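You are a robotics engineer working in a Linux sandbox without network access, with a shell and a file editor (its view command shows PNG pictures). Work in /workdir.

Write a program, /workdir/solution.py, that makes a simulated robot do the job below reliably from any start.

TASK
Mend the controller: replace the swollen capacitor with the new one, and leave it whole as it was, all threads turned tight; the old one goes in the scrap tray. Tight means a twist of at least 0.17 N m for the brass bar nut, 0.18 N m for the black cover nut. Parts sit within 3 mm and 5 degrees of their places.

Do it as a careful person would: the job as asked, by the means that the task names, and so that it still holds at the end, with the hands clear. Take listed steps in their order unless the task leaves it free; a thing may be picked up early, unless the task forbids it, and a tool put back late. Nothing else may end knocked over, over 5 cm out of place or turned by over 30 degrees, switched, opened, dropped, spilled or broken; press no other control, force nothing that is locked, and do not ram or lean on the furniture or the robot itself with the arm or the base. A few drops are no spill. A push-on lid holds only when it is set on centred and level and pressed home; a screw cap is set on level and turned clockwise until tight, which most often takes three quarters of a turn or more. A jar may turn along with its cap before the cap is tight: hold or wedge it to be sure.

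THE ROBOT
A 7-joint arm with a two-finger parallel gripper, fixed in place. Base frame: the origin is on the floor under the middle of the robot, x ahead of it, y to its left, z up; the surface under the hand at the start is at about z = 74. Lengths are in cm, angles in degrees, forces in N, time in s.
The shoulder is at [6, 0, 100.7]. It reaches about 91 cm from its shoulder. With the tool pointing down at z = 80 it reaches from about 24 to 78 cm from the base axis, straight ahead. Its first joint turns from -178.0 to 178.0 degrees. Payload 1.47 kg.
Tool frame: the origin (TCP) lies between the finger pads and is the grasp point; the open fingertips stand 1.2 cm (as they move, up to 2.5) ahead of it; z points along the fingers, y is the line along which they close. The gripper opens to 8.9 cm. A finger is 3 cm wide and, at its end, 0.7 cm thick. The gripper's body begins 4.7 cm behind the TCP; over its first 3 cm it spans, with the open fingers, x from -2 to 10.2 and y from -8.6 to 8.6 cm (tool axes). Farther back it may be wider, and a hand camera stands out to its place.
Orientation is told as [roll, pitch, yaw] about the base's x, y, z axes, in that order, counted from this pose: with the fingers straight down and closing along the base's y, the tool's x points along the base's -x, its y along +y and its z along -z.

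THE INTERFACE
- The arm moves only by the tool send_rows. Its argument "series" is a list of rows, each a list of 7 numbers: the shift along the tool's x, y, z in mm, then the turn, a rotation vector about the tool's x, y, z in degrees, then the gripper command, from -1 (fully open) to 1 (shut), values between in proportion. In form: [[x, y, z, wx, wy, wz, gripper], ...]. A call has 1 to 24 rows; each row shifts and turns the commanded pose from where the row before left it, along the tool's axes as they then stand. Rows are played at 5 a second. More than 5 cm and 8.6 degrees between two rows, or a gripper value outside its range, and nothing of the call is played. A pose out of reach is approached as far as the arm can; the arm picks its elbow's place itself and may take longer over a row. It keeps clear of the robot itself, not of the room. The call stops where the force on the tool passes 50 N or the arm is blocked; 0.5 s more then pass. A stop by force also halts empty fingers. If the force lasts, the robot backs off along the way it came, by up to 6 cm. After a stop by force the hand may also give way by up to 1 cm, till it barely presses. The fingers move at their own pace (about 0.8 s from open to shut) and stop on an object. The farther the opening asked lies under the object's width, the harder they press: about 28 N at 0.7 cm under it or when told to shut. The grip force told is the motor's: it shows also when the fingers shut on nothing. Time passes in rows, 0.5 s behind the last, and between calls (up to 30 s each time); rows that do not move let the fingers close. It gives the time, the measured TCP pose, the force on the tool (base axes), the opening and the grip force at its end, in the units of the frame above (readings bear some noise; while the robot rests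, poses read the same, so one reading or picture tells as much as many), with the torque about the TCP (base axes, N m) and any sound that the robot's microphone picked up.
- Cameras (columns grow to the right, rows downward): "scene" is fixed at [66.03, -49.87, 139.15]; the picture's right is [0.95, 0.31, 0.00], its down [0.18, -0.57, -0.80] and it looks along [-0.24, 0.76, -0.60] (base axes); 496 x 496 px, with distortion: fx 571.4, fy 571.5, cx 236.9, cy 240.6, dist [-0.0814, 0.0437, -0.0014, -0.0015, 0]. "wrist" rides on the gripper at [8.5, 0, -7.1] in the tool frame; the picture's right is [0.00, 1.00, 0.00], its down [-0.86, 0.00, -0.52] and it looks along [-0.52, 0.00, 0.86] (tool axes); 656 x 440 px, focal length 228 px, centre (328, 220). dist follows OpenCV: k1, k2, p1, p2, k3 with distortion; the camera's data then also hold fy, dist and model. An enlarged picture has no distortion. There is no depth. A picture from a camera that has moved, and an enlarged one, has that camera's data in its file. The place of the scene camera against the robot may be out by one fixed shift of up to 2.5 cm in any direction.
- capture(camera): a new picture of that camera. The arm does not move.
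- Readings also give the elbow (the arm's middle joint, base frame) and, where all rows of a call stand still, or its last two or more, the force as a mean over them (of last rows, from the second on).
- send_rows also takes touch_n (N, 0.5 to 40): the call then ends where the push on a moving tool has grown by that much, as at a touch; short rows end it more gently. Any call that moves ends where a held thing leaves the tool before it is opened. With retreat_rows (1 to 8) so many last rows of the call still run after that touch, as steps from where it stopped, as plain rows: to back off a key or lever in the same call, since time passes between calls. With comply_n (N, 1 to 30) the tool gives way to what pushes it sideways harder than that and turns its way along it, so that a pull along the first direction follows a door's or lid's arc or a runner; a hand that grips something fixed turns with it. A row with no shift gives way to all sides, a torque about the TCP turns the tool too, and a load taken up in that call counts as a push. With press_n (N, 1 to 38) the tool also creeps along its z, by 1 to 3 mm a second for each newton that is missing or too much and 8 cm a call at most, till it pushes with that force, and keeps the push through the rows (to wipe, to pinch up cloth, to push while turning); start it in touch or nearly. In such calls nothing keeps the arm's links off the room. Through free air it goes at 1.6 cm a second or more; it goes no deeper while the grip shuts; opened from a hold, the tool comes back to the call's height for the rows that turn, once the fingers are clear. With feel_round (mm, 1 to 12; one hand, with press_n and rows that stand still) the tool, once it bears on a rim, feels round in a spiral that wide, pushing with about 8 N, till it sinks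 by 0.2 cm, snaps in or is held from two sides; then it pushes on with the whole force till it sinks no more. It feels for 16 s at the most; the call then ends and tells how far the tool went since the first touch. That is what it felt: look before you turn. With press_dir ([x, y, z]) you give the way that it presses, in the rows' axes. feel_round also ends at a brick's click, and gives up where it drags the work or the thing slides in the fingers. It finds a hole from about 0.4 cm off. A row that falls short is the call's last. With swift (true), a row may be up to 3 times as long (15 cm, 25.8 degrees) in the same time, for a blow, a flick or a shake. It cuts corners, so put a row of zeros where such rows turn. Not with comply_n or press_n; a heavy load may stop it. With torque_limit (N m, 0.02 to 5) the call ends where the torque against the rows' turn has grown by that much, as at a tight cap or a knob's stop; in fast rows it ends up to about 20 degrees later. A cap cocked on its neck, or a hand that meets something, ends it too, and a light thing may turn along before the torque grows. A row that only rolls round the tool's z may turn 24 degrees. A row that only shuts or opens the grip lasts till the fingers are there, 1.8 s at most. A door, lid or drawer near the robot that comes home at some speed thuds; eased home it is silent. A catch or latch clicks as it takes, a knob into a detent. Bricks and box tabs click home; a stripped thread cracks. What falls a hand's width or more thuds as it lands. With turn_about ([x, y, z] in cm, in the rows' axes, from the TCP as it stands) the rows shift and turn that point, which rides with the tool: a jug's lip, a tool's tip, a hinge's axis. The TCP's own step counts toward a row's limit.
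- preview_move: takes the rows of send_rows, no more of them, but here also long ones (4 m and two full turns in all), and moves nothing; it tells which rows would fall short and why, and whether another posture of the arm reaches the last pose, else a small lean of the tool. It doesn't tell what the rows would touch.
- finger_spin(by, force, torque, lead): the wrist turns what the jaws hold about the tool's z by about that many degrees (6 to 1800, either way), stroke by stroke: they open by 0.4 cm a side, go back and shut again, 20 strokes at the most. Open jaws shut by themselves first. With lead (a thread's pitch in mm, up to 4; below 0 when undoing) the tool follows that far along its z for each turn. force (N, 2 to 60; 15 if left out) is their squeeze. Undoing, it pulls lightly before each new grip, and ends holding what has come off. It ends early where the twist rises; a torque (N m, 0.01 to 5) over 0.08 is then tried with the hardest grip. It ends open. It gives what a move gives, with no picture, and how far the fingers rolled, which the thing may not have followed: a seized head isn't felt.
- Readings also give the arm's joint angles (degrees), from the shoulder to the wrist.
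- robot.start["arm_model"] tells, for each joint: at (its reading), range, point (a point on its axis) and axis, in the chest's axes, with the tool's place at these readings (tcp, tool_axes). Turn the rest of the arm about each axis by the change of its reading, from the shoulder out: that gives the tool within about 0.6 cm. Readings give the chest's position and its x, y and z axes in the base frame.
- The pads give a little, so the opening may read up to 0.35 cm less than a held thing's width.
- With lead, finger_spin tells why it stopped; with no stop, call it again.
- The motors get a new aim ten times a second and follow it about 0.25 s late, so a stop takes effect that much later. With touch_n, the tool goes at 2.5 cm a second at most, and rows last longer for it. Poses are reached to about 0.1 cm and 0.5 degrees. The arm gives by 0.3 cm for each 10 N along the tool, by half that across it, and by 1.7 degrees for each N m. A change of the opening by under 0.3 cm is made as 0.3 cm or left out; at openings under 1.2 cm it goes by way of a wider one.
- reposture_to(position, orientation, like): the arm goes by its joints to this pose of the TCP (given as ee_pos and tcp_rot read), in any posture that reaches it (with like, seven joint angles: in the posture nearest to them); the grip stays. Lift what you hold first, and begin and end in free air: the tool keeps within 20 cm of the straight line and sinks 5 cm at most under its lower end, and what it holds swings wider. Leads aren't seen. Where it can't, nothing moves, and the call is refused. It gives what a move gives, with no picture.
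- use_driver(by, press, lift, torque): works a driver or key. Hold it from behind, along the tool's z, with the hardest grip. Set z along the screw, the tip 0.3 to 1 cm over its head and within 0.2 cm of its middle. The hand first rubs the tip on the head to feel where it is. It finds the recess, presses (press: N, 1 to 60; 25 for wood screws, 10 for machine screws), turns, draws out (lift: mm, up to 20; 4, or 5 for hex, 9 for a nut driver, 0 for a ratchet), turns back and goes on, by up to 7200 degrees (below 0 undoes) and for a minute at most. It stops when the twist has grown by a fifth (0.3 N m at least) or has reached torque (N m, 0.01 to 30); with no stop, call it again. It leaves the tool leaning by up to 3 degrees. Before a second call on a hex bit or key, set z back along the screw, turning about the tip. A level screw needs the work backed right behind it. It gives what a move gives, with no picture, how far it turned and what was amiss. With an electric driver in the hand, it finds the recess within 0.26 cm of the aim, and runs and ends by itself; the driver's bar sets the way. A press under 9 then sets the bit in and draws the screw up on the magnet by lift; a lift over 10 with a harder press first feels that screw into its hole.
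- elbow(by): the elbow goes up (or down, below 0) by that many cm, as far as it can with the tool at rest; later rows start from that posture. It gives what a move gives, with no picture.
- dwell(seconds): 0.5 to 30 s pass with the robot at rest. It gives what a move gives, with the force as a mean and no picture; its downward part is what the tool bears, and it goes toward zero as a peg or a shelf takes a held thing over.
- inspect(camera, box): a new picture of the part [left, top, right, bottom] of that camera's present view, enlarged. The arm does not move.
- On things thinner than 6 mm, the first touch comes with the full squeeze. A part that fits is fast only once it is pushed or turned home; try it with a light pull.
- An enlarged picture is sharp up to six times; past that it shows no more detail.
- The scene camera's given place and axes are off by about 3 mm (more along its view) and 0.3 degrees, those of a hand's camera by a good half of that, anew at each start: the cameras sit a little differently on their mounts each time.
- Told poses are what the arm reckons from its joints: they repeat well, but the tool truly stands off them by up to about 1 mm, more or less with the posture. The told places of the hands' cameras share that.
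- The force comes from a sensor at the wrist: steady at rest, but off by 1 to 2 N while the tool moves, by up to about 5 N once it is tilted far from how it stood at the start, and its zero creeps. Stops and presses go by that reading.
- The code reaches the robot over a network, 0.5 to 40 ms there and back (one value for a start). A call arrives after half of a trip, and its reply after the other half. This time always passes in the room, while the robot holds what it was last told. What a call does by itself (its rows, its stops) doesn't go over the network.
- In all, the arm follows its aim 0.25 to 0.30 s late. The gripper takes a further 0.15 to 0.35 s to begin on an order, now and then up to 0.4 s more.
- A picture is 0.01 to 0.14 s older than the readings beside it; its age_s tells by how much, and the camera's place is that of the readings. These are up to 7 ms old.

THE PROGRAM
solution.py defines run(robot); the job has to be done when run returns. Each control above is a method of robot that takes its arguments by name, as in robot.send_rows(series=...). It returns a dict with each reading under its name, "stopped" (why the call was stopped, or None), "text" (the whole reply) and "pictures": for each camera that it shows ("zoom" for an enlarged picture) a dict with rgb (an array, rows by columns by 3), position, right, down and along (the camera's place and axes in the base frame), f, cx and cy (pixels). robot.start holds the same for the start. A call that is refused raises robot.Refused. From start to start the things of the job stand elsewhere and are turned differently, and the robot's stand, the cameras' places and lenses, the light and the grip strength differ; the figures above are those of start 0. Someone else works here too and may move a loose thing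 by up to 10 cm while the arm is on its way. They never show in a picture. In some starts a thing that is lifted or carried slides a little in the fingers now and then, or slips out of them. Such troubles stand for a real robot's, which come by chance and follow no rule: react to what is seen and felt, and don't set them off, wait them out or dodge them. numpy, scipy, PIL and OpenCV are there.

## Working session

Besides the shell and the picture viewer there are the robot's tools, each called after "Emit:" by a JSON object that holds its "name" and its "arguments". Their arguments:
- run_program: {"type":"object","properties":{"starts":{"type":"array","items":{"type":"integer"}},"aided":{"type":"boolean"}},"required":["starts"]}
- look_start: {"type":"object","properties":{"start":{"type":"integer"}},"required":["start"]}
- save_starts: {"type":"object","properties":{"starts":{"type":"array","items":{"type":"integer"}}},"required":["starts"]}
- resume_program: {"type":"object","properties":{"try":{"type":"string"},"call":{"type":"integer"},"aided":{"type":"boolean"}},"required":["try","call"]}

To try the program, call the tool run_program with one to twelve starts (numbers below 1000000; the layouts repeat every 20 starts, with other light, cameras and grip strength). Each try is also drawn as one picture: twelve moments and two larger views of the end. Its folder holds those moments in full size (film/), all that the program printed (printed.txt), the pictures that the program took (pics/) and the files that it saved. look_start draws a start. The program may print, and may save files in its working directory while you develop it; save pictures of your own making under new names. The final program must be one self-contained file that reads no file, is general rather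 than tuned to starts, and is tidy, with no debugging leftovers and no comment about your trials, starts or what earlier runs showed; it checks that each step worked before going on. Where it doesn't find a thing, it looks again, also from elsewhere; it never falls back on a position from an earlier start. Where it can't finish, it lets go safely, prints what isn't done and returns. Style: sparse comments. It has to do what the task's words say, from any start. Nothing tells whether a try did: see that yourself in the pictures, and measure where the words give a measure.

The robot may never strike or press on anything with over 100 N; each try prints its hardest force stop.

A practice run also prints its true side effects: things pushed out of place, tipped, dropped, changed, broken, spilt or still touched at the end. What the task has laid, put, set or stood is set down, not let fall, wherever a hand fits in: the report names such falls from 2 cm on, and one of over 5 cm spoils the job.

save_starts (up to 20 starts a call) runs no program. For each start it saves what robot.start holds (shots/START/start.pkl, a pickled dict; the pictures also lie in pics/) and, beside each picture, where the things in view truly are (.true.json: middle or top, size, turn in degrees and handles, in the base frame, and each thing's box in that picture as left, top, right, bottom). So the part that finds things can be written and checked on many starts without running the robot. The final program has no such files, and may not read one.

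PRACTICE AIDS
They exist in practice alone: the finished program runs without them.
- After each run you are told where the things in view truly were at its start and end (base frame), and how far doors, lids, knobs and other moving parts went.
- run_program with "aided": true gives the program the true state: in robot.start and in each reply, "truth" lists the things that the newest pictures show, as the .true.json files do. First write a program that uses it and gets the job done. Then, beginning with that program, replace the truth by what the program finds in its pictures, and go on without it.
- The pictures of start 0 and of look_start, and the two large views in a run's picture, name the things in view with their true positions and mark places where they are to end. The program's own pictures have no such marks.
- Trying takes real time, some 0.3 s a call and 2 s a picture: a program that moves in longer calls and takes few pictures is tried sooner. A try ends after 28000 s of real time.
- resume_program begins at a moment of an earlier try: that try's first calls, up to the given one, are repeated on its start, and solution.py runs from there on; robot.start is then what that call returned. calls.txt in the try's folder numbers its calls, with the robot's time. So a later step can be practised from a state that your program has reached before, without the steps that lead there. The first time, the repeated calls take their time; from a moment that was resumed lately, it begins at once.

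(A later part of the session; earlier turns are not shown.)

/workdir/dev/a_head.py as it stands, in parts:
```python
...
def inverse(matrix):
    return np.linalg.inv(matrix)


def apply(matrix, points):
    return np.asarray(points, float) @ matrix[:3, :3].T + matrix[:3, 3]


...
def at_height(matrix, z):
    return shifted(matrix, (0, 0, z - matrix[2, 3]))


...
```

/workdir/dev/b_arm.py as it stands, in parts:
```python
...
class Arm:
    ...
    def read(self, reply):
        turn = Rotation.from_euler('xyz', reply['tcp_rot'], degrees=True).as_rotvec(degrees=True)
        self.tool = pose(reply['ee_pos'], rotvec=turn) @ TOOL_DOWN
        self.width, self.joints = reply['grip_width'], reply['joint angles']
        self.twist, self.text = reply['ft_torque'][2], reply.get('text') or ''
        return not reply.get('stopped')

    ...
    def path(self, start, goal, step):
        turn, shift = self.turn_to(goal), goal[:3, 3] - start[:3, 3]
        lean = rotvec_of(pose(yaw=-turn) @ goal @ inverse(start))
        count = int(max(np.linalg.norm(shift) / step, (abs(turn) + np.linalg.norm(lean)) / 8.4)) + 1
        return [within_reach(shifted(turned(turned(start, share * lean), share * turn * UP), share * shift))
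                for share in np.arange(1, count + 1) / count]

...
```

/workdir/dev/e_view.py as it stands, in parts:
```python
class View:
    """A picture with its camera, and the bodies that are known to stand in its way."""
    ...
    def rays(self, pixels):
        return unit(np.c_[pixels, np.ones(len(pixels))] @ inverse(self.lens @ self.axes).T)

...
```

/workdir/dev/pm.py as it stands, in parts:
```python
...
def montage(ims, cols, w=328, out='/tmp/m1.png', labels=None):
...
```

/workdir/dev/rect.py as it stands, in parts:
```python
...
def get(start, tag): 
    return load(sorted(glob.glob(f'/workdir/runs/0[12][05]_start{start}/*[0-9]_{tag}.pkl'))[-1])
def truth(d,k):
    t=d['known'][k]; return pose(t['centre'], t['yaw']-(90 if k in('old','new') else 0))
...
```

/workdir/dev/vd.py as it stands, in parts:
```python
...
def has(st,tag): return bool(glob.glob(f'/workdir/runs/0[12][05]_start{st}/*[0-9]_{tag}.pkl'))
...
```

```bash
cd /workdir; cat dev/collect.py; cat dev/ex_flip.py; cat dev/vd.py
```

```text
import pickle

NAMES = dict(cover='controller cover', chassis='controller chassis', black='black cover nut', brass='brass bar nut', bar='red clamp bar',
             old='swollen capacitor', new='new capacitor', tray='scrap tray')


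class Collect:
    def __init__(s, robot):
        s.r = robot; s.a = Arm(robot); s.T = {}; s.n = 0; s.note(robot.start)
        s.z0 = 0

    def note(s, rep):
        for t in rep.get('truth', []):
            for k, n in NAMES.items():
                if t['name'] == n and 'centre' in t: s.T[k] = t
                elif t['name'] == n and 'top' in t: s.T['tray'] = dict(t, centre=[t['top'][0], t['top'][1], 76.6], tilt=0, foot_top_z=[74.9, 78.4])

    def log(s, *a):
        r = s.a.reply
        print(r['time_s'], *a, flush=True)

    def save(s, tag, rep, key):
        pic = dict(rep['pictures'][key]); pic['png'] = cv2.imencode('.png', pic.pop('rgb')[:, :, ::-1])[1]
        s.note(rep); s.n += 1
        pickle.dump(dict(pic, tool=s.a.tool, width=s.a.width, truth=rep.get('truth'), known=dict(s.T)), open(f'{s.n:03d}_{tag}.pkl', 'wb'))
        return pic

    def full(s, tag, cam='wrist'):
        return s.save(tag, s.r.capture(camera=cam), cam)

    def zoom(s, tag, P, radius):
        q = apply(inverse(s.a.tool), P) - [8.5, 0, -7.14]
        z = q @ [-0.5177, 0, 0.8556]
        u = 328 + 227.6 * q[1] / z; v = 220 + 227.6 * (q @ [-0.8556, 0, -0.5177]) / z
        h = min(220, max(37, 227.6 * radius / z)); w = h * 656 / 440
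        u = np.clip(u, w, 656 - w); v = np.clip(v, h, 440 - h)
        return s.save(tag, s.r.inspect(camera='wrist', box=[int(u - w), int(v - h), int(u + w), int(v + h)]), 'zoom')

    def P(s, k):
        t = s.T[k]; yaw = t['yaw'] - (90 if k in ('old', 'new') else 0)
        return pose(t['centre'], yaw)

    def travel(s, goal, z=None):
        a = s.a
        z = goal[2, 3] if z is None else z
        if a.aim[2, 3] < z - 0.3: a.go(at_height(a.aim, z), step=2.5)
        turn = a.turn_to(goal)
        if abs(turn) > 60 and a.opening > 0: a.roll(-turn)
        ok = a.go(at_height(goal, max(z, goal[2, 3])), step=3.5)
        if not ok: s.log('TRAVEL STOP', a.reply['stopped'])
        s.sounds()

    def sounds(s):
        t = s.a.reply['text']
        if 'sound' in t or 'hear' in t: s.log('SOUND', [l for l in t.split('\n') if 'sound' in l or 'hear' in l])

    def hover(s, k, grasp, opening, z, radius, tag):
        """grasp: function of the part's pose"""
        s.a.opening = opening
        for _ in range(3):
            before = s.P(k)
            s.travel(at_height(grasp(before), z))
            s.zoom(tag, before[:3, 3], radius)
            d = np.linalg.norm(s.P(k)[:3, 3] - before[:3, 3])
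            if d < 0.3: break
            s.log('MOVED', k, d.round(1), before[:3, 3], yaw_of(before), s.T[k])
            s.full(tag + '_moved'); s.full(tag + '_moved_scene', 'scene')
        return grasp(s.P(k))

    def grab(s, goal, w):
        a = s.a
        if not a.go(goal, touch_n=6): s.log('DESCENT STOP', (a.tool[:3, 3] - goal[:3, 3]).round(2)); s.full('descent_stop'); s.full('descent_stop_scene', 'scene')
        got = a.grip(0)
        s.log('grip', got, a.reply['finger_force'])
        if abs(got - w) > 0.3: s.full('badgrip'); raise Trouble('grip')

    def rel(s, k):
        s.note(s.a.reply)
        r = inverse(s.a.tool) @ s.P(k)
        return r

    def held(s, k, tag, radius, w):
        s.zoom(tag, s.P(k)[:3, 3] if k == 'cover' and False else apply(s.a.tool, (0, 0, 1.5)), radius)
        r = s.rel(k)
        s.log('held', k, tag, r[:3, 3].round(1), 'yaw', round(wrap(yaw_of(s.P(k)) - yaw_of(s.a.tool))), 'tilt', s.T[k]['tilt'], 'w', s.a.width)
        if s.a.width < w - 0.5:
            s.full('lost'); s.full('lost_scene', 'scene'); s.log('LOST', k, s.T[k]); raise Trouble('lost')
        return r

    def put(s, goal, opening, touch=2.5):
        a = s.a
        if not a.go(shifted(goal, 0.7 * UP), touch_n=8): s.log('EARLY TOUCH', (a.tool[2, 3] - goal[2, 3]).round(2)); s.full('early')
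        else:
            a.go(shifted(goal, -0.8 * UP), step=0.15, touch_n=touch)
            s.log('touch', (a.tool[2, 3] - goal[2, 3]).round(2), a.reply['force'], 'w', a.width)
        s.sounds()
        if opening: a.grip(opening); s.sounds()

    def undo(s, k, lo, hi, gap):
        a = s.a; turned = 0
        for n in range(40):
            if n: a.play(a.grip_rows(gap) + a.roll_rows(hi - lo) + a.grip_rows(0) + a.roll_rows(lo - hi, 0.1))
            else: a.roll(lo - hi, 0.1)
            turned += hi - lo
            if turned > 1300:
                z = a.aim.copy()
                if a.lift(0.4, step=0.1, touch_n=4): s.log('off after', turned); return
                a.go(z)
        raise Trouble('undo')

    def screw(s, k, span, gap):
        a = s.a
        turned = 0; z0 = a.tool[2, 3]
        while True:
            a.play(a.roll_rows(span), press_n=4); turned += span
            if turned >= 400:
                z = a.aim.copy()
                free = a.lift(0.9, step=0.1, touch_n=8); a.go(z, touch_n=4)
                s.note(a.reply); s.log('engaged', not free, turned, s.T[k]['foot_top_z'], a.tool[2, 3])
                if not free: break
            if turned > 900: s.full('not_engaged'); raise Trouble('engage')
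            a.grip(gap); a.go(at_height(a.aim, z0)); a.play(a.roll_rows(-span) + a.grip_rows(0))
        for n in range(40):
            a.play(a.grip_rows(gap) + a.roll_rows(-span) + a.grip_rows(0))
            T = []
            pieces = 1 if n * span < 1000 else int(np.ceil(span / 14))
            for j in range(pieces):
                a.roll(span / pieces, 0.1); T.append(a.reply['ft_torque'][2]); s.sounds()
                if len(T) >= 5 and np.mean(T[-5:]) > 0.3: break
            if np.mean(T[-5:]) > 0.06: s.note(a.reply); s.log(n, T, s.T[k]['yaw'], s.T[k]['foot_top_z'], a.tool[2, 3].round(2))
            if pieces > 1 and np.mean(T[-5:]) > 0.17 and (k == 'brass' and np.mean(T) > 0.12 or np.mean(T[-5:]) > 0.26): return
        raise Trouble('screw')

    def run(s):
        a = s.a
        s.save('start_scene', s.r.start, 'scene'); s.save('start_wrist', s.r.start, 'wrist')
        kit = at_height(s.P('cover'), 0); Y = yaw_of(kit)
        K = lambda x, y, z, dy=0: pointing_down(apply(kit, (x, y, z)), Y + dy)
        a.go(at_height(a.aim, max(a.aim[2, 3], 112)))
        if abs(a.reply['joint angles'][2]) > 15:
            p = a.aim[:3, 3]; azi = np.degrees(np.arctan2(p[1], p[0] - 6))
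            try:
                a.read(s.r.reposture_to(position=[float(v) for v in p], orientation=[0, 0, float(wrap(Y - 180))], like=[float(azi), 0, 0, 100, 0, 80, float(wrap(azi - Y))])); a.aim = a.tool.copy()
                s.log('reposture', a.reply['joint angles'], a.reply['stopped'])
            except s.r.Refused as e: s.log('REFUSED', e)
        for n, (dy, x, y, z) in enumerate([(-180, -4, -2, 100), (-90, 0, -6, 97), (0, 5, -2, 100)]):
            s.travel(K(x, y, max(z, 106 if n == 0 else 0), dy)); a.go(K(x, y, z, dy))
            s.full(f'cal{n}'); s.log('cal', a.reply['joint angles'])
        # black nut
        az = lambda p: np.degrees(np.arctan2(p[1], p[0] - 6))
        nut = lambda j7: lambda p: pointing_down(p[:3, 3] + [0, 0, 1.9], az(p[:3, 3]) - 180 - j7)
        g = s.hover('black', nut(140), 4.8, 94, 3, 'black_on')
        kit = at_height(s.P('cover'), 0); Y = yaw_of(kit)
        s.grab(g, 3.1); s.undo('black', -140, 140, 4.0)
        a.lift(3); s.held('black', 'black_held', 2.5, 3.1)
        s.travel(K(-20, -13, 91)); a.go(K(-20, -13, 83)); s.held('black', 'black_held2', 2.5, 3.1)
        s.put(K(-20, -13, 77.8), 4.4); a.lift(8); s.zoom('black_parked', s.P('black')[:3, 3], 3)
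        # cover
        handle = lambda p: p @ pointing_down((-2, 0, 6.3), 0)
        g = s.hover('cover', handle, 3.2, 98, 14, 'cover_on')
        s.grab(g, 1.4); a.go(at_height(a.aim, 98.5), step=1.5); s.held('cover', 'cover_held', 14, 1.4)
        s.travel(K(-27.5, 0, 98.5)); s.held('cover', 'cover_held2', 14, 1.4)
        s.put(K(-27.5, 0, 86.85), 3.2); a.go(at_height(a.aim, 97)); s.full('cover_parked')
        # brass nut
        s.travel(K(5, -1, 97)); s.full('open_D'); s.travel(K(0, -6, 95, -90)); s.full('open_90')
        kit = at_height(s.P('chassis'), 0); Y = yaw_of(kit)
        bn = lambda dy, dz=2.0: lambda p: pointing_down(p[:3, 3] + [0, 0, dz], Y + dy)
        g = s.hover('brass', bn(-132), 3.5, 90, 2.5, 'brass_on')
        s.grab(g, 2.45); s.undo('brass', 0, 84, 3.1)
        a.lift(3); s.held('brass', 'brass_held', 2.5, 2.45)
        s.travel(K(7, -13.5, 90)); s.held('brass', 'brass_held2', 2.5, 2.45)
        s.put(K(7, -13.5, 77.8), 3.8); a.lift(8); s.zoom('brass_parked', s.P('brass')[:3, 3], 3)
        # bar
        bar = lambda p: p @ pointing_down((0, 0, 2.15), -90) if abs(wrap(yaw_of(p) - Y)) < 20 or abs(wrap(yaw_of(p) - Y - 90)) < 45 else p @ pointing_down((0, 0, 2.15), 90)
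        bar = lambda p: p @ pointing_down((0, 0, 2.15), -90)
        g = s.hover('bar', bar, 2.8, 91, 7, 'bar_on')
        s.grab(g, 1.2); a.go(at_height(a.aim, 89), step=1); s.held('bar', 'bar_held', 7, 1.2)
        s.travel(K(-7, -13.5, 89)); s.held('bar', 'bar_held2', 7, 1.2)
        s.put(K(-7, -13.5, 78.0), 2.8); a.lift(9); s.zoom('bar_parked', s.P('bar')[:3, 3], 7)
        # old capacitor
        cap = lambda p: p @ pointing_down((-1.15, 0, 1.2), 0)
        g = s.hover('old', cap, 5.5, 91, 8, 'old_on')
        s.grab(g, 4.48); a.go(at_height(a.aim, 90.5), step=1.5); s.held('old', 'old_held', 7, 4.48)
        for _ in range(2):
            tray = at_height(s.P('tray'), 0)
            s.travel(tray @ pointing_down((-1, 0, 90.5), 0)); s.full('tray_over'); s.held('old', 'old_held2', 7, 4.48)
            if np.linalg.norm(s.P('tray')[:2, 3] - tray[:2, 3]) < 0.4: break
            s.log('MOVED tray', s.T['tray'])
        s.put(tray @ pointing_down((-1, 0, 78.7), 0), 5.5); a.go(at_height(a.aim, 92)); s.full('tray_after')
        s.travel(K(2, -1, 95)); s.full('empty_D')
        # new capacitor
        g = s.hover('new', cap, 5.8, 91, 8, 'new_on')
        s.grab(g, 4.48); a.go(at_height(a.aim, 90.5), step=1.5); s.held('new', 'new_held', 7, 4.48)
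        s.travel(K(-4.6, -1.5, 90.5)); r = s.held('new', 'new_held2', 7, 4.48); s.full('new_over')
        kit = at_height(s.P('chassis'), 0); Y = yaw_of(kit)
        s.put(kit @ pose((-3.45, -1.5, 78.1)) @ inverse(r), 5.4, 5); a.go(at_height(a.aim, 91)); s.zoom('new_in', s.P('new')[:3, 3], 8)
        s.log('placed', s.T['new']['centre'], s.T['new']['yaw'])
        # bar
        g = s.hover('bar', bar, 2.8, 88, 7, 'bar_again')
        s.grab(g, 1.2); a.go(at_height(a.aim, 89), step=1.5); s.held('bar', 'bar_held3', 7, 1.2)
        s.travel(K(-2.2, -1.5, 89, -90)); r = s.held('bar', 'bar_held4', 7, 1.2); s.full('bar_over')
        kit = at_height(s.P('chassis'), 0); Y = yaw_of(kit)
        s.put(kit @ pose((-2.2, -1.5, 81.45)) @ inverse(r), 2.8); a.go(at_height(a.aim, 91)); s.zoom('bar_in', s.P('bar')[:3, 3], 7)
        s.log('placed', s.T['bar']['centre'])
        # brass nut
        g = s.hover('brass', bn(0, 2.1), 3.8, 88, 3, 'brass_again')
        s.grab(g, 2.45); a.go(at_height(a.aim, 89), step=1.5); s.held('brass', 'brass_held3', 2.5, 2.45)
        s.travel(K(-2.2, -5.7, 89, -48)); r = s.held('brass', 'brass_held4', 4, 2.45)
        kit = at_height(s.P('chassis'), 0); Y = yaw_of(kit)
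        g = K(-2.2, -5.7, 84.39, -48); g = shifted(g, -g[:3, :2] @ r[:2, 3] * (np.abs(r[:2, 3]).max() > 0.15))
        s.put(g, None, 2); s.screw('brass', 84, 3.1); a.grip(3.1); a.go(at_height(a.aim, 91)); s.zoom('brass_in', s.P('brass')[:3, 3], 3)
        s.travel(K(5, -1, 97)); s.full('closed_D')
        # cover
        g = s.hover('cover', lambda p: p @ pointing_down((-2, 0, 6.35), 0), 3.2, 98, 14, 'cover_again')
        s.grab(g, 1.4); a.go(at_height(a.aim, 98.5), step=1.5); s.held('cover', 'cover_held3', 14, 1.4)
        s.travel(K(-2, 0, 98.5)); r = s.held('cover', 'cover_held4', 14, 1.4); s.full('cover_over_scene', 'scene')
        kit = at_height(s.P('chassis'), 0); Y = yaw_of(kit)
        s.put(kit @ pose((0, 0, 81.1)) @ inverse(r), 3.2, 4); a.go(at_height(a.aim, 98)); s.full('cover_in')
        s.log('placed', s.T['cover']['centre'])
        s.zoom('stud', apply(kit, (5.5, 0, 85)), 3)
        # black nut
        g = s.hover('black', bn(0, 1.9), 4.6, 90, 3, 'black_again')
        s.grab(g, 3.1); a.go(at_height(a.aim, 92), step=1.5); s.held('black', 'black_held3', 2.5, 3.1)
        p = apply(kit, (5.5, 0, 88.03)); g = pointing_down(p, az(p) - 180 + 140)
        s.travel(at_height(g, 92)); r = s.held('black', 'black_held4', 4, 3.1)
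        g = shifted(g, -g[:3, :2] @ r[:2, 3] * (np.abs(r[:2, 3]).max() > 0.15))
        s.put(g, None, 2); s.screw('black', 280, 4.0); a.grip(4.4); a.go(at_height(a.aim, 95)); s.zoom('black_in', s.P('black')[:3, 3], 3)
        a.go(at_height(a.aim, 104)); s.full('end')
        s.log('DONE')


def run(robot):
    c = Collect(robot)
    try:
        c.run()
    except Trouble as e:
        c.log('TROUBLE', e)

class Flip(Collect):
    def scene_zoom(s, tag, P, half=42):
        if not hasattr(s, 'sc'): s.sc = s.r.capture(camera='scene')['pictures']['scene']
        c = s.sc; q = np.array(P) - c['position']; z = q @ c['along']
        u = c['cx'] + c['f'] * (q @ c['right']) / z; v = c['cy'] + c['f'] * (q @ c['down']) / z
        s.save(tag, s.r.inspect(camera='scene', box=[int(u - half), int(v - half), int(u + half), int(v + half)]), 'zoom')

    def run(s):
        a = s.a
        s.full('a'); s.full('b', 'scene')
        k = 'brass' if 'brass' in s.T and s.T['brass']['tilt'] > 100 else 'black'
        R, H, head = (1.25, 1.7, 1.2) if k == 'brass' else (1.6, 2.0, 1.5)
        kit = at_height(s.P('chassis'), 0); Y = yaw_of(kit)
        K = lambda x, y, z, dy=0: pointing_down(apply(kit, (x, y, z)), Y + dy)
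        p = s.P(k)[:3, 3]; q = apply(inverse(kit), p); s.log('nut in kit', q.round(1))
        a.opening = 8.9
        for n, (dx, dy, z) in enumerate([(2, 0, 86), (10, 0, 88), (4, -11, 82)]):
            s.travel(K(q[0] + dx, q[1] + dy, z), 90); a.go(K(q[0] + dx, q[1] + dy, z)); s.zoom(f'side{n}', p, 2.5)
        s.scene_zoom('scene_nut', p)
        a.opening = 2 * R + 1.2
        s.travel(K(q[0], q[1], 92, -180), 92)
        lean = lambda d: pose(rotvec=(0, d, 0))
        def tool(centre, angle, c): return pointing_down(centre, Y - 180) @ lean(angle) @ pose((-c[0], 0, -c[1]))
        A, B = 62, -28
        def offs(h1, h2):
            d = [np.array([-np.sin(np.radians(t)), np.cos(np.radians(t))]) for t in (A, B)]
            low = [1.5 * abs(v[0]) + 2.5 * v[1] + 0.1 for v in d]
            return np.linalg.solve(np.array(d), [low[0] - h1, low[1] - h2])
        hs = [head / 2, R, H - head / 2]
        for st in range(2):
            c = offs(hs[st], hs[st + 1]); s.log('offs', c.round(2))
            g = tool([p[0], p[1], 74.9 + hs[st]], A, c)
            s.log('cam z', apply(g, (8.5, 0, -7.1))[2].round(1))
            ok = a.go(shifted(g, (6 if st == 0 else 1.0) * UP)); s.log('hover', ok, a.reply['stopped'], a.reply['joint angles'])
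            ok = a.go(g, touch_n=6); s.log('down', ok, (a.tool[:3, 3] - g[:3, 3]).round(2), a.reply['force'])
            s.log('grip', a.grip(0)); s.scene_zoom(f'grip{st}', p + [0, 0, 2]); s.zoom(f'grip{st}w', p, 2.5); s.full('sc', 'scene')
            a.lift(1.2)
            g2 = tool([p[0], p[1], 74.9 + hs[st + 1]], B, c)
            ok = a.go(shifted(g2, 1.2 * UP)); s.log('turned', ok, a.reply['stopped'], a.reply['joint angles'], a.width)
            ok = a.go(shifted(g2, -0.2 * UP), step=0.15, touch_n=4); s.log('set', ok, (a.tool[:3, 3] - g2[:3, 3]).round(2), a.reply['force'])
            s.scene_zoom(f'set{st}', p + [0, 0, 2]); s.zoom(f'set{st}w', p, 2.5); s.full('sc', 'scene')
            a.grip(2 * R + 0.8); s.zoom(f'rel{st}w', p, 2.5); s.log(s.T[k])
            a.lift(1.0)
        a.go(K(q[0], q[1], 86)); s.zoom('after', p, 2.5); s.log(s.T[k])


def run(robot):
    Flip(robot).run()
import sys; sys.path.insert(0,'/workdir/dev')
from rect import *
for f in ['c_shape','d_parts','e_view']: exec(open(f'/workdir/dev/{f}.py').read())
np.set_printoptions(precision=3,suppress=True,linewidth=200)
STARTS=[1,2,3,4,5,6,7,8,9,10,11,12,13,15]
def has(st,tag): return bool(glob.glob(f'/workdir/runs/0[12][05]_start{st}/*[0-9]_{tag}.pkl'))
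def draw(view,bodies,gamma=0.7,im=None):
    im=(255*(view.rgb/255.)**gamma).astype('u1') if im is None else im
    for (S,P),c in zip(bodies,[(0,255,0),(255,0,255),(0,255,255),(255,0,0)]*4):
        pts,_=view.outline(S,P)
        for u in view.project(pts): cv2.circle(im,(int(u[0]*16),int(u[1]*16)),14,c,-1,cv2.LINE_AA,4)
    return im
def tpose(d, k):
    return shifted(truth(d, k), (0, 0, dict(cover=-5.6, chassis=-5.2, tray=-1.7).get(k, 0)))
MOD=dict(cover=cover_solids(),chassis=chassis_solids(),black=nut_solids(1.6,2.0,'black'),brass=nut_solids(1.25,1.7,'yellow'),bar=bar_solids(),new=capacitor_solids(),old=capacitor_solids(),tray=tray_solids())
_mount={}
def mount(st):
    if st not in _mount:
        d=get(st,'cover_on'); P,s=refine(hand_solids(d['width']),d['tool'],[View(d)],[.3,.3,.3,.01,.01,.01],d['tool'],0.6); _mount[st]=(inverse(P)@d['tool'])[:3,3]
    return _mount[st]
def wview(st,tag):
    d=get(st,tag); return d,View(d,d['tool'][:3,:3]@mount(st),[(hand_solids(d['width']),d['tool'])])
```

```bash
cd /workdir; cat dev/rect.py dev/pm.py dev/ex_settle.py; ls runs; ls runs/020_start3; cat shots/3/pics/*scene*.true.json | head -c 3500
```

```text
import sys; sys.path.insert(0,'/workdir/dev')
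from pm import *
exec(open('/workdir/dev/a_head.py').read())
def get(start, tag): 
    return load(sorted(glob.glob(f'/workdir/runs/0[12][05]_start{start}/*[0-9]_{tag}.pkl'))[-1])
def truth(d,k):
    t=d['known'][k]; return pose(t['centre'], t['yaw']-(90 if k in('old','new') else 0))
def rect(d, frame, z, xr, yr, s=50):
    xs=np.arange(xr[0],xr[1],1/s); ys=np.arange(yr[1],yr[0],-1/s)
    X,Y=np.meshgrid(xs,ys); P=apply(frame,np.stack([X,Y,0*X+z],-1))-d['position']
    Z=P@d['along']; u=d['cx']+d['f']*(P@d['right'])/Z-.5; v=d['cy']+d['f']*(P@d['down'])/Z-.5
    im=cv2.remap(d['rgb'],u.astype('f4'),v.astype('f4'),cv2.INTER_CUBIC)[:,:,::-1].copy()
    for x in range(int(np.ceil(xr[0])),int(xr[1])+1):
        for y in range(int(np.ceil(yr[0])),int(yr[1])+1):
            cv2.drawMarker(im,(int((x-xr[0])*s),int((yr[1]-y)*s)),(255,0,255),cv2.MARKER_CROSS,5)
        cv2.putText(im,str(x),(int((x-xr[0])*s)-6,12),0,0.4,(0,255,0))
    for y in range(int(np.ceil(yr[0])),int(yr[1])+1): cv2.putText(im,str(y),(0,int((yr[1]-y)*s)+4),0,0.4,(0,255,0))
    return im
if __name__=='__main__':
    d=get(2,'cal1'); k=at_height(truth(d,'cover'),0)
    a=rect(d,k,84.5,(-12.5,12.5),(-9.5,9.5),38)
    d=get(2,'cover_on'); b=rect(d,k,84.5,(-12.5,12.5),(-9.5,9.5),38)
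    d=get(2,'empty_D'); k=at_height(truth(d,'chassis'),0); c=rect(d,k,75.5,(-12.5,12.5),(-9.5,9.5),38)
    d=get(2,'open_90'); k=at_height(truth(d,'chassis'),0); e=rect(d,k,75.5,(-12.5,12.5),(-9.5,9.5),38)
    cv2.imwrite('/tmp/m1.png',np.vstack([np.hstack([a,b]),np.hstack([c,e])]))
    for t in ['cal1','cover_on','black_on','black_held']:
        d=get(2,t); print({k:d[k] for k in ['position','right','down','along','f','cx','cy']},d['rgb'].shape)
import pickle, glob, cv2, numpy as np, sys
def load(f):
    d = pickle.load(open(f, 'rb')); d['rgb'] = cv2.imdecode(d['png'], 1)[:, :, ::-1].copy(); return d
def montage(ims, cols, w=328, out='/tmp/m1.png', labels=None):
    h = int(w * 440 / 656); T = []
    for i, im in enumerate(ims):
        s = min(w / im.shape[1], h / im.shape[0]); r = cv2.resize(im, None, fx=s, fy=s, interpolation=cv2.INTER_AREA)
        t = np.zeros((h, w, 3), np.uint8); t[:r.shape[0], :r.shape[1]] = r[:h, :w, ::-1]
        if labels: cv2.putText(t, labels[i], (2, 12), 0, 0.42, (255, 0, 255), 1)
        T.append(t)
    while len(T) % cols: T.append(np.zeros_like(T[0]))
    cv2.imwrite(out, np.vstack([np.hstack(T[i:i + cols]) for i in range(0, len(T), cols)]))
if __name__ == '__main__':
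    cols, w = int(sys.argv[1]), int(sys.argv[2]); fs = [f for p in sys.argv[3:] for f in sorted(glob.glob(p))]
    montage([load(f)['rgb'] for f in fs], cols, w, labels=[f.split('/')[-2][4:] + ' ' + f.split('/')[-1][4:-4] for f in fs])

class Ex(Collect):
    def run(s):
        a = s.a; a.anchor = lambda: None
        kit = at_height(s.P('cover'), 0); Y = yaw_of(kit)
        K = lambda x, y, z, dy=0: pointing_down(apply(kit, (x, y, z)), Y + dy)
        f = open('log.txt', 'w')
        def err(tag, g): print(tag, (10 * (a.tool[:3, 3] - g[:3, 3])).round(1), rotvec_of(a.tool @ inverse(g)).round(2), file=f)
        a.go(at_height(a.aim, 112))
        for x, y, dy in [(5, 0, 0), (-2, -6, -90), (-25, 0, 0), (15, -2, -180), (-2, -6, -48), (20, 0, 0)]:
            a.go(K(x, y, 104, dy)); err('across', K(x, y, 104, dy))
            g = K(x, y, 97, dy); a.go(g, touch_n=10); err(' down', g)
            a.read(s.r.dwell(seconds=0.5)); err(' dwell', g)
            a.read(s.r.dwell(seconds=2)); err(' dwell2', g)
            for _ in range(2):
                a.aim = a.tool.copy(); a.go(g); err(' corr', g)
            g = K(x, y, 95.5, dy); a.go(g, step=0.15, touch_n=10); err(' slow', g)
            a.aim = a.tool.copy(); g = K(x, y, 95, dy); a.go(g, step=0.15, touch_n=10); err(' slow2', g)
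            a.roll(-60); err(' roll', K(x, y, 95, dy + 60)); a.roll(60); err(' back', g)
            a.go(K(x, y, 104, dy)); err(' up', K(x, y, 104, dy))
            a.read(s.r.dwell(seconds=0.5)); err(' dwell', K(x, y, 104, dy))
            a.read(s.r.dwell(seconds=2)); err(' dwell2', K(x, y, 104, dy))
        f.close()


def run(robot):
    Ex(robot).run()
002_start0
003_start0
004_start0
005_start0
006_start0
007_start0
008_start0
009_start0
010_start0
011_start0
012_start0
013_start0
014_start0
015_start1
015_start15
016_start1
017_start1
018_start1
019_start15
020_start10
020_start11
020_start12
020_start13
020_start2
020_start3
020_start4
020_start5
020_start6
020_start7
020_start8
020_start9
021_start6
022_start0
022_start10
001_start_scene.pkl
002_start_wrist.pkl
003_cal0.pkl
004_cal1.pkl
005_cal2.pkl
006_black_on.pkl
007_black_held.pkl
008_black_held2.pkl
009_black_parked.pkl
010_cover_on.pkl
011_cover_held.pkl
012_cover_held2.pkl
013_cover_parked.pkl
014_open_D.pkl
015_open_90.pkl
016_brass_on.pkl
017_brass_held.pkl
018_brass_held2.pkl
019_brass_parked.pkl
020_bar_on.pkl
021_bar_held.pkl
022_bar_held2.pkl
023_bar_parked.pkl
024_old_on.pkl
025_old_held.pkl
026_tray_over.pkl
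027_old_held2.pkl
028_tray_after.pkl
029_empty_D.pkl
030_new_on.pkl
031_new_held.pkl
032_new_held2.pkl
033_new_over.pkl
034_new_in.pkl
035_bar_again.pkl
036_bar_held3.pkl
037_bar_held4.pkl
038_bar_over.pkl
039_bar_in.pkl
040_brass_again.pkl
041_brass_held3.pkl
042_brass_held4.pkl
043_brass_in.pkl
044_closed_D.pkl
045_cover_again.pkl
046_cover_held3.pkl
047_cover_held4.pkl
048_cover_over_scene.pkl
049_cover_in.pkl
050_stud.pkl
051_black_again.pkl
052_black_held3.pkl
053_black_held4.pkl
054_black_in.pkl
055_end.pkl
calls.txt
film.png
printed.txt
solution.py
{"time_s": 0.0, "things": [{"name": "new capacitor", "centre": [64.7, 23.0, 77.5], "size": [4.5, 4.4, 10.2], "yaw": 42.0, "tilt": 90, "foot_top_z": [75.3, 79.7], "box": [194, 224, 233, 259]}, {"name": "controller cover", "centre": [45.9, 37.2, 81.1], "size": [22.0, 16.0, 11.2], "yaw": -48.0, "tilt": 0, "foot_top_z": [75.5, 86.7], "handles": [[44.5, 38.7, 85.7]], "box": [83, 241, 235, 384]}, {"name": "black cover nut", "centre": [49.6, 33.1, 85.5], "size": [3.2, 3.2, 2.0], "yaw": -48.0, "tilt": 0, "foot_top_z": [84.5, 86.5], "box": [172, 255, 190, 272]}, {"name": "scrap tray", "top": [54.5, 11.9, 75.3], "size": [15.4, 9.4], "yaw": -48.0}, {"name": "scrap tray", "centre": [54.5, 11.9, 76.6], "size": [16.0, 10.0, 3.5], "yaw": -48.0, "tilt": 0, "foot_top_z": [74.9, 78.4], "box": [240, 232, 315, 299]}]}
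```

View /workdir/start0/pics/000_scene.png

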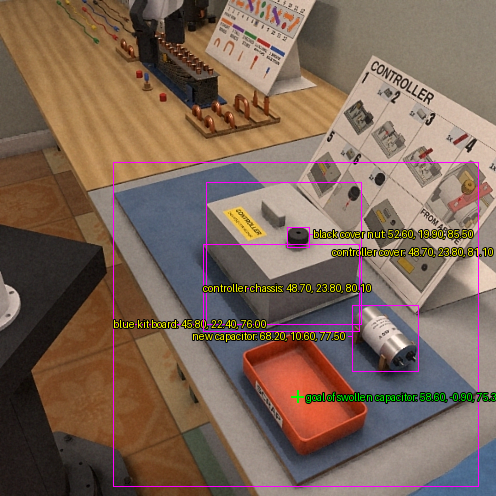

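```bash
cd /workdir; python dev/pm.py 3 560 runs/020_start3/00[35]_*.pkl runs/020_start3/01[034]_*.pkl runs/020_start3/02[89]_*.pkl runs/020_start3/030_*.pkl runs/020_start3/033_*.pkl runs/020_start3/038_*.pkl runs/020_start3/047_*.pkl runs/020_start3/050_*.pkl
```

```text
(no output)
```

View /tmp/m1.png

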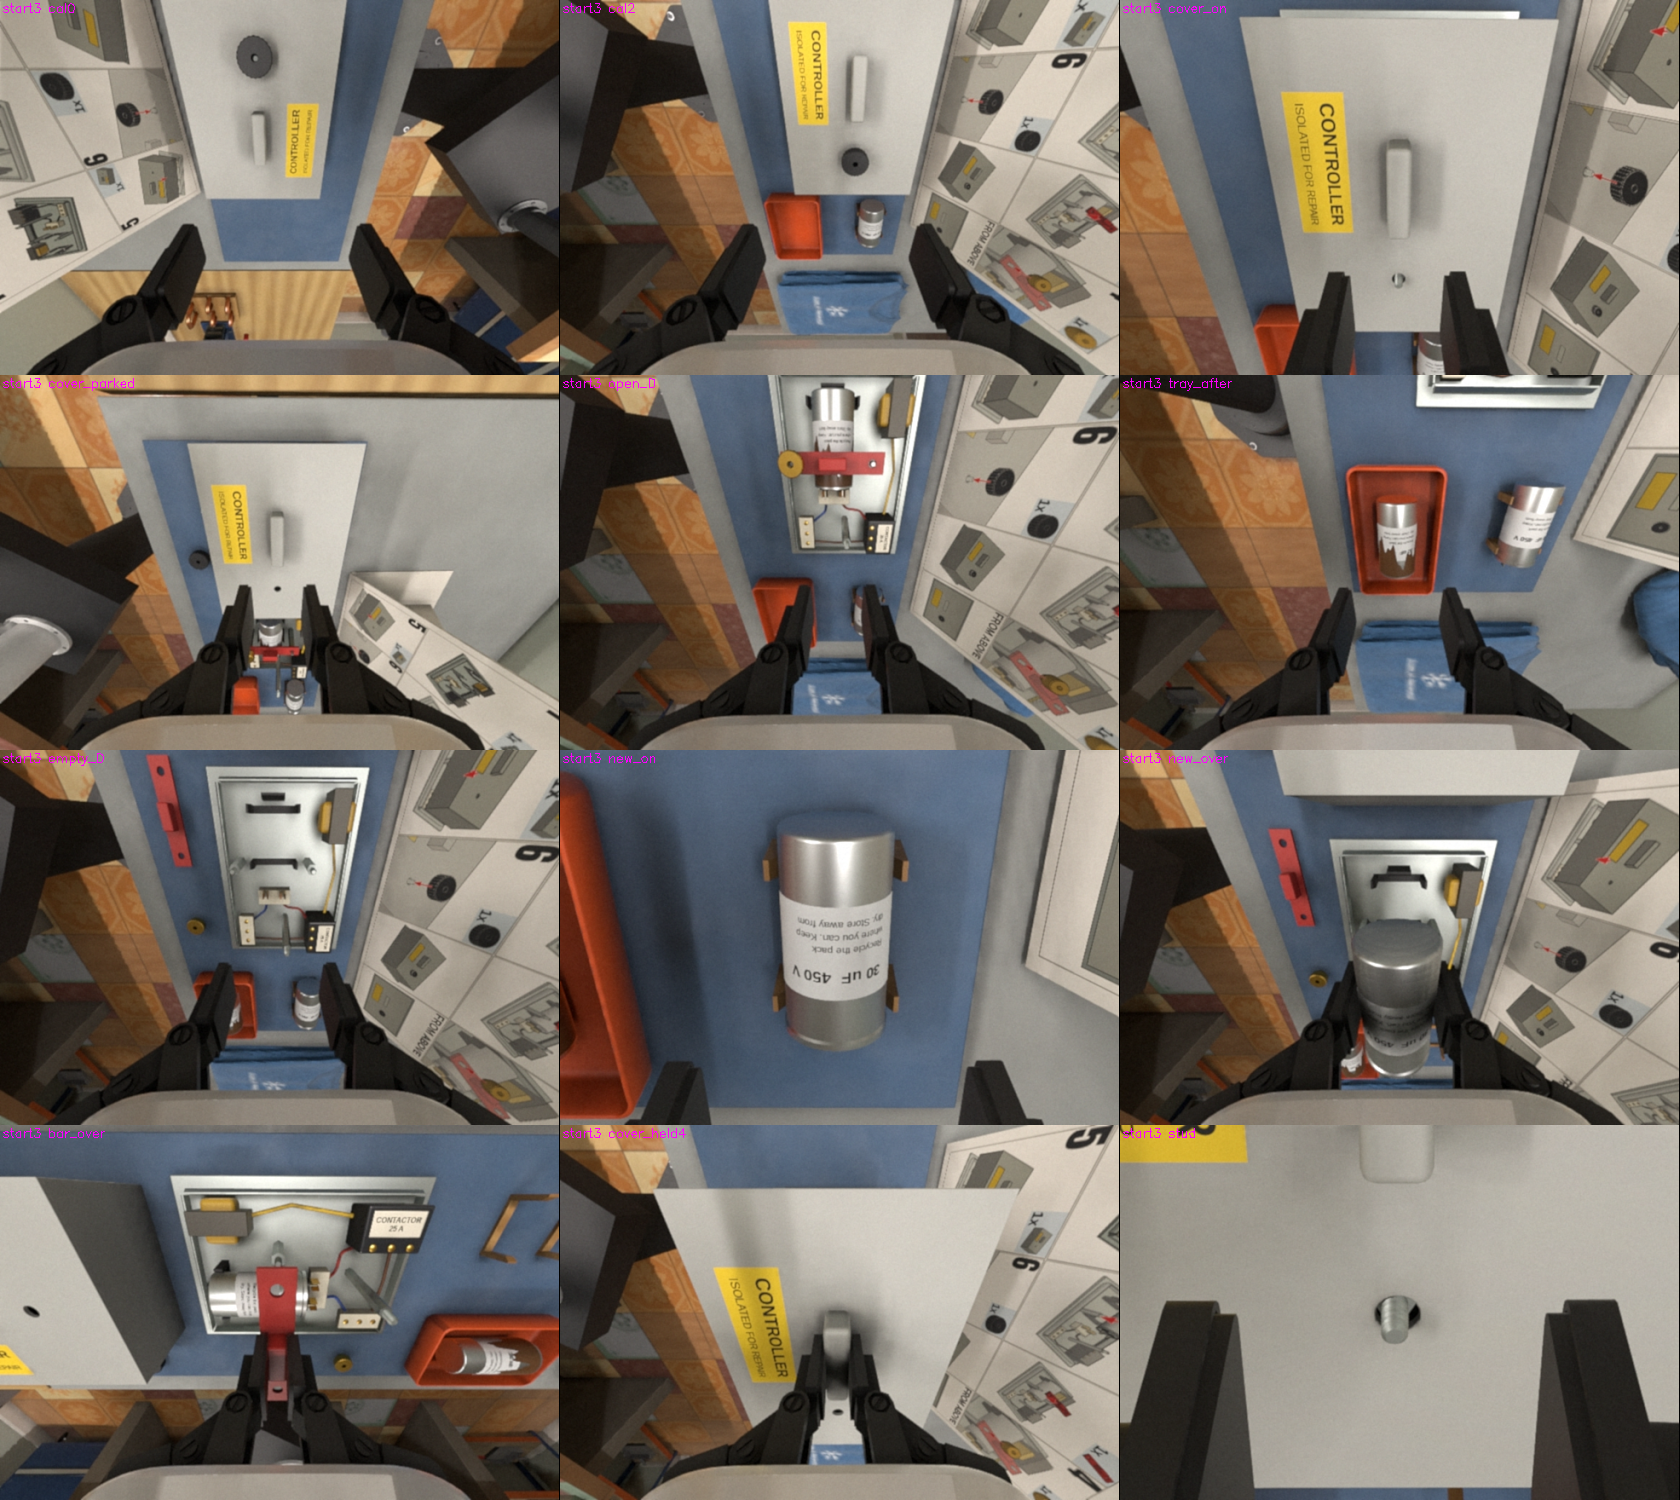

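```bash
cd /workdir; grep -ho '"name": "[^"]*"' shots/*/pics/*.true.json | sort | uniq -c; cat > /tmp/t1.py <<'E'
exec(open('/workdir/dev/vd.py').read())
# card plane from feature matches of two wrist views
for st in (2,3,6):
    a,b=get(st,'cal1'),get(st,'open_90'); k=at_height(truth(a,'cover'),0)
    va,vb=View(a),View(get(st,'cal2'))
    s=cv2.SIFT_create(); 
    vb=View(b)
    ka,da=s.detectAndCompute(cv2.resize(va.rgb,None,fx=2,fy=2),None); kb,db=s.detectAndCompute(cv2.resize(vb.rgb,None,fx=2,fy=2),None)
    for t1,t2 in [('cal2','cover_on'),('cal2','open_D'),('cal2','end')]:
        if not has(st,t2): continue
        va,vb=View(get(st,t1)),View(get(st,t2))
        ka,da=s.detectAndCompute(va.rgb,None); kb,db=s.detectAndCompute(vb.rgb,None)
        M=[m for m,n in cv2.BFMatcher().knnMatch(da,db,k=2) if m.distance<.6*n.distance]
        P=[]
        for m in M:
            r1=va.rays(np.array([ka[m.queryIdx].pt]))[0]; r2=vb.rays(np.array([kb[m.trainIdx].pt]))[0]
            t,res,*_=np.linalg.lstsq(np.c_[r1,-r2],vb.eye-va.eye,rcond=None)
            p=apply(inverse(k),va.eye+t[0]*r1)
            if len(res) and res[0]<.02 and 12<p[1]<35 and p[2]>73: P.append(p)
        P=np.array(P)
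        if len(P)>5: print(st,t2,len(P),np.polyfit(P[:,2]-74.9,P[:,1],1),P.min(0),P.max(0))
E
OMP_NUM_THREADS=1 python /tmp/t1.py; ls runs/00[2-9]_start0 runs/01[0-4]_start0 | head -80
```

```text
     40 "name": "black cover nut"
     22 "name": "blue kit board"
     22 "name": "controller chassis"
     40 "name": "controller cover"
      2 "name": "controller leaflet"
     40 "name": "new capacitor"
     56 "name": "scrap tray"
      2 "name": "short return bend"
2 cover_on 15 [ 0.451 19.986] [-6.086 18.994 75.413] [14.712 23.664 83.046]
2 open_D 107 [ 0.554 18.981] [-8.913 16.808 74.846] [23.765 30.035 93.9  ]
2 end 6 [ 0.625 18.749] [-6.734 20.446 77.646] [14.701 23.098 81.851]
3 cover_on 6 [ 0.354 14.03 ] [-5.709 15.163 78.139] [ 6.491 16.974 81.734]
3 open_D 129 [ 0.593 13.324] [-7.771 13.856 77.333] [24.43  26.33  96.506]
6 cover_on 12 [ 0.459 17.45 ] [-9.218 17.72  76.186] [14.959 20.22  80.556]
6 open_D 70 [ 0.571 17.729] [-9.049 17.929 74.358] [23.382 29.025 93.806]
runs/002_start0:
calls.txt
cap_s.pkl
cap_s.png
card_s.pkl
card_s.png
film.png
nut_s.pkl
nut_s.png
printed.txt
solution.py
w1.pkl
w1.png
w1z.pkl
w1z.png
w2.pkl
w2.png
w2a.pkl
w2a.png
w2b.pkl
w2b.png
w2c.pkl
w2c.png
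w2d.pkl
w2d.png
w3.pkl
w3.png
w3z.pkl
w3z.png
w4.pkl
w4.png
w4z.pkl
w4z.png

runs/003_start0:
calls.txt
film.png
n0.pkl
n0.png
n0s.pkl
n0s.png
n1.pkl
n1.png
n1s.pkl
n1s.png
n2s.pkl
n2s.png
n3.pkl
n3.png
n3s.pkl
n3s.png
printed.txt
solution.py

runs/004_start0:
c1.pkl
c1.png
c1s.pkl
c1s.png
calls.txt
film.png
handle.pkl
handle.png
in0.pkl
in0.png
in0s.pkl
in0s.png
in0z.pkl
in0z.png
n4.pkl
n4.png
n5.pkl
n5.png
n5s.pkl
n5s.png
n6.pkl
n6.png
printed.txt
solution.py
stud.pkl
```

```bash
cd /workdir; python - <<'E'
import cv2,numpy as np,glob,sys
sys.path.insert(0,'dev')
from pm import *
fs=['runs/002_start0/%s.png'%n for n in 'cap_s card_s w3z w4z w2c w2d'.split()]
montage([cv2.imread(f)[:,:,::-1] for f in fs],3,560,labels=[f[-10:] for f in fs])
E
grep -h -o '{"name": "controller leaflet[^}]*}' shots/*/pics/*.true.json; grep -h -o '{"name": "blue kit[^}]*}' shots/0/pics/*.true.json
```

```text
{"name": "controller leaflet", "centre": [66.6, 44.7, 87.3], "size": [42.0, 19.3, 26.5], "yaw": -59.0, "tilt": 0, "foot_top_z": [74.0, 100.5], "box": [254, -1, 495, 273]}
{"name": "controller leaflet", "centre": [66.6, 44.7, 87.3], "size": [42.0, 19.3, 26.5], "yaw": -59.0, "tilt": 0, "foot_top_z": [74.0, 100.5], "box": [286, 185, 641, 399]}
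{"name": "blue kit board", "centre": [45.8, 22.4, 76.0], "size": [72.0, 29.0, 4.0], "yaw": -45.0, "tilt": 0, "foot_top_z": [74.0, 78.0], "box": [113, 162, 478, 486]}
{"name": "blue kit board", "centre": [45.8, 22.4, 76.0], "size": [72.0, 29.0, 4.0], "yaw": -45.0, "tilt": 0, "foot_top_z": [74.0, 78.0], "box": [151, 11, 474, 329]}
```

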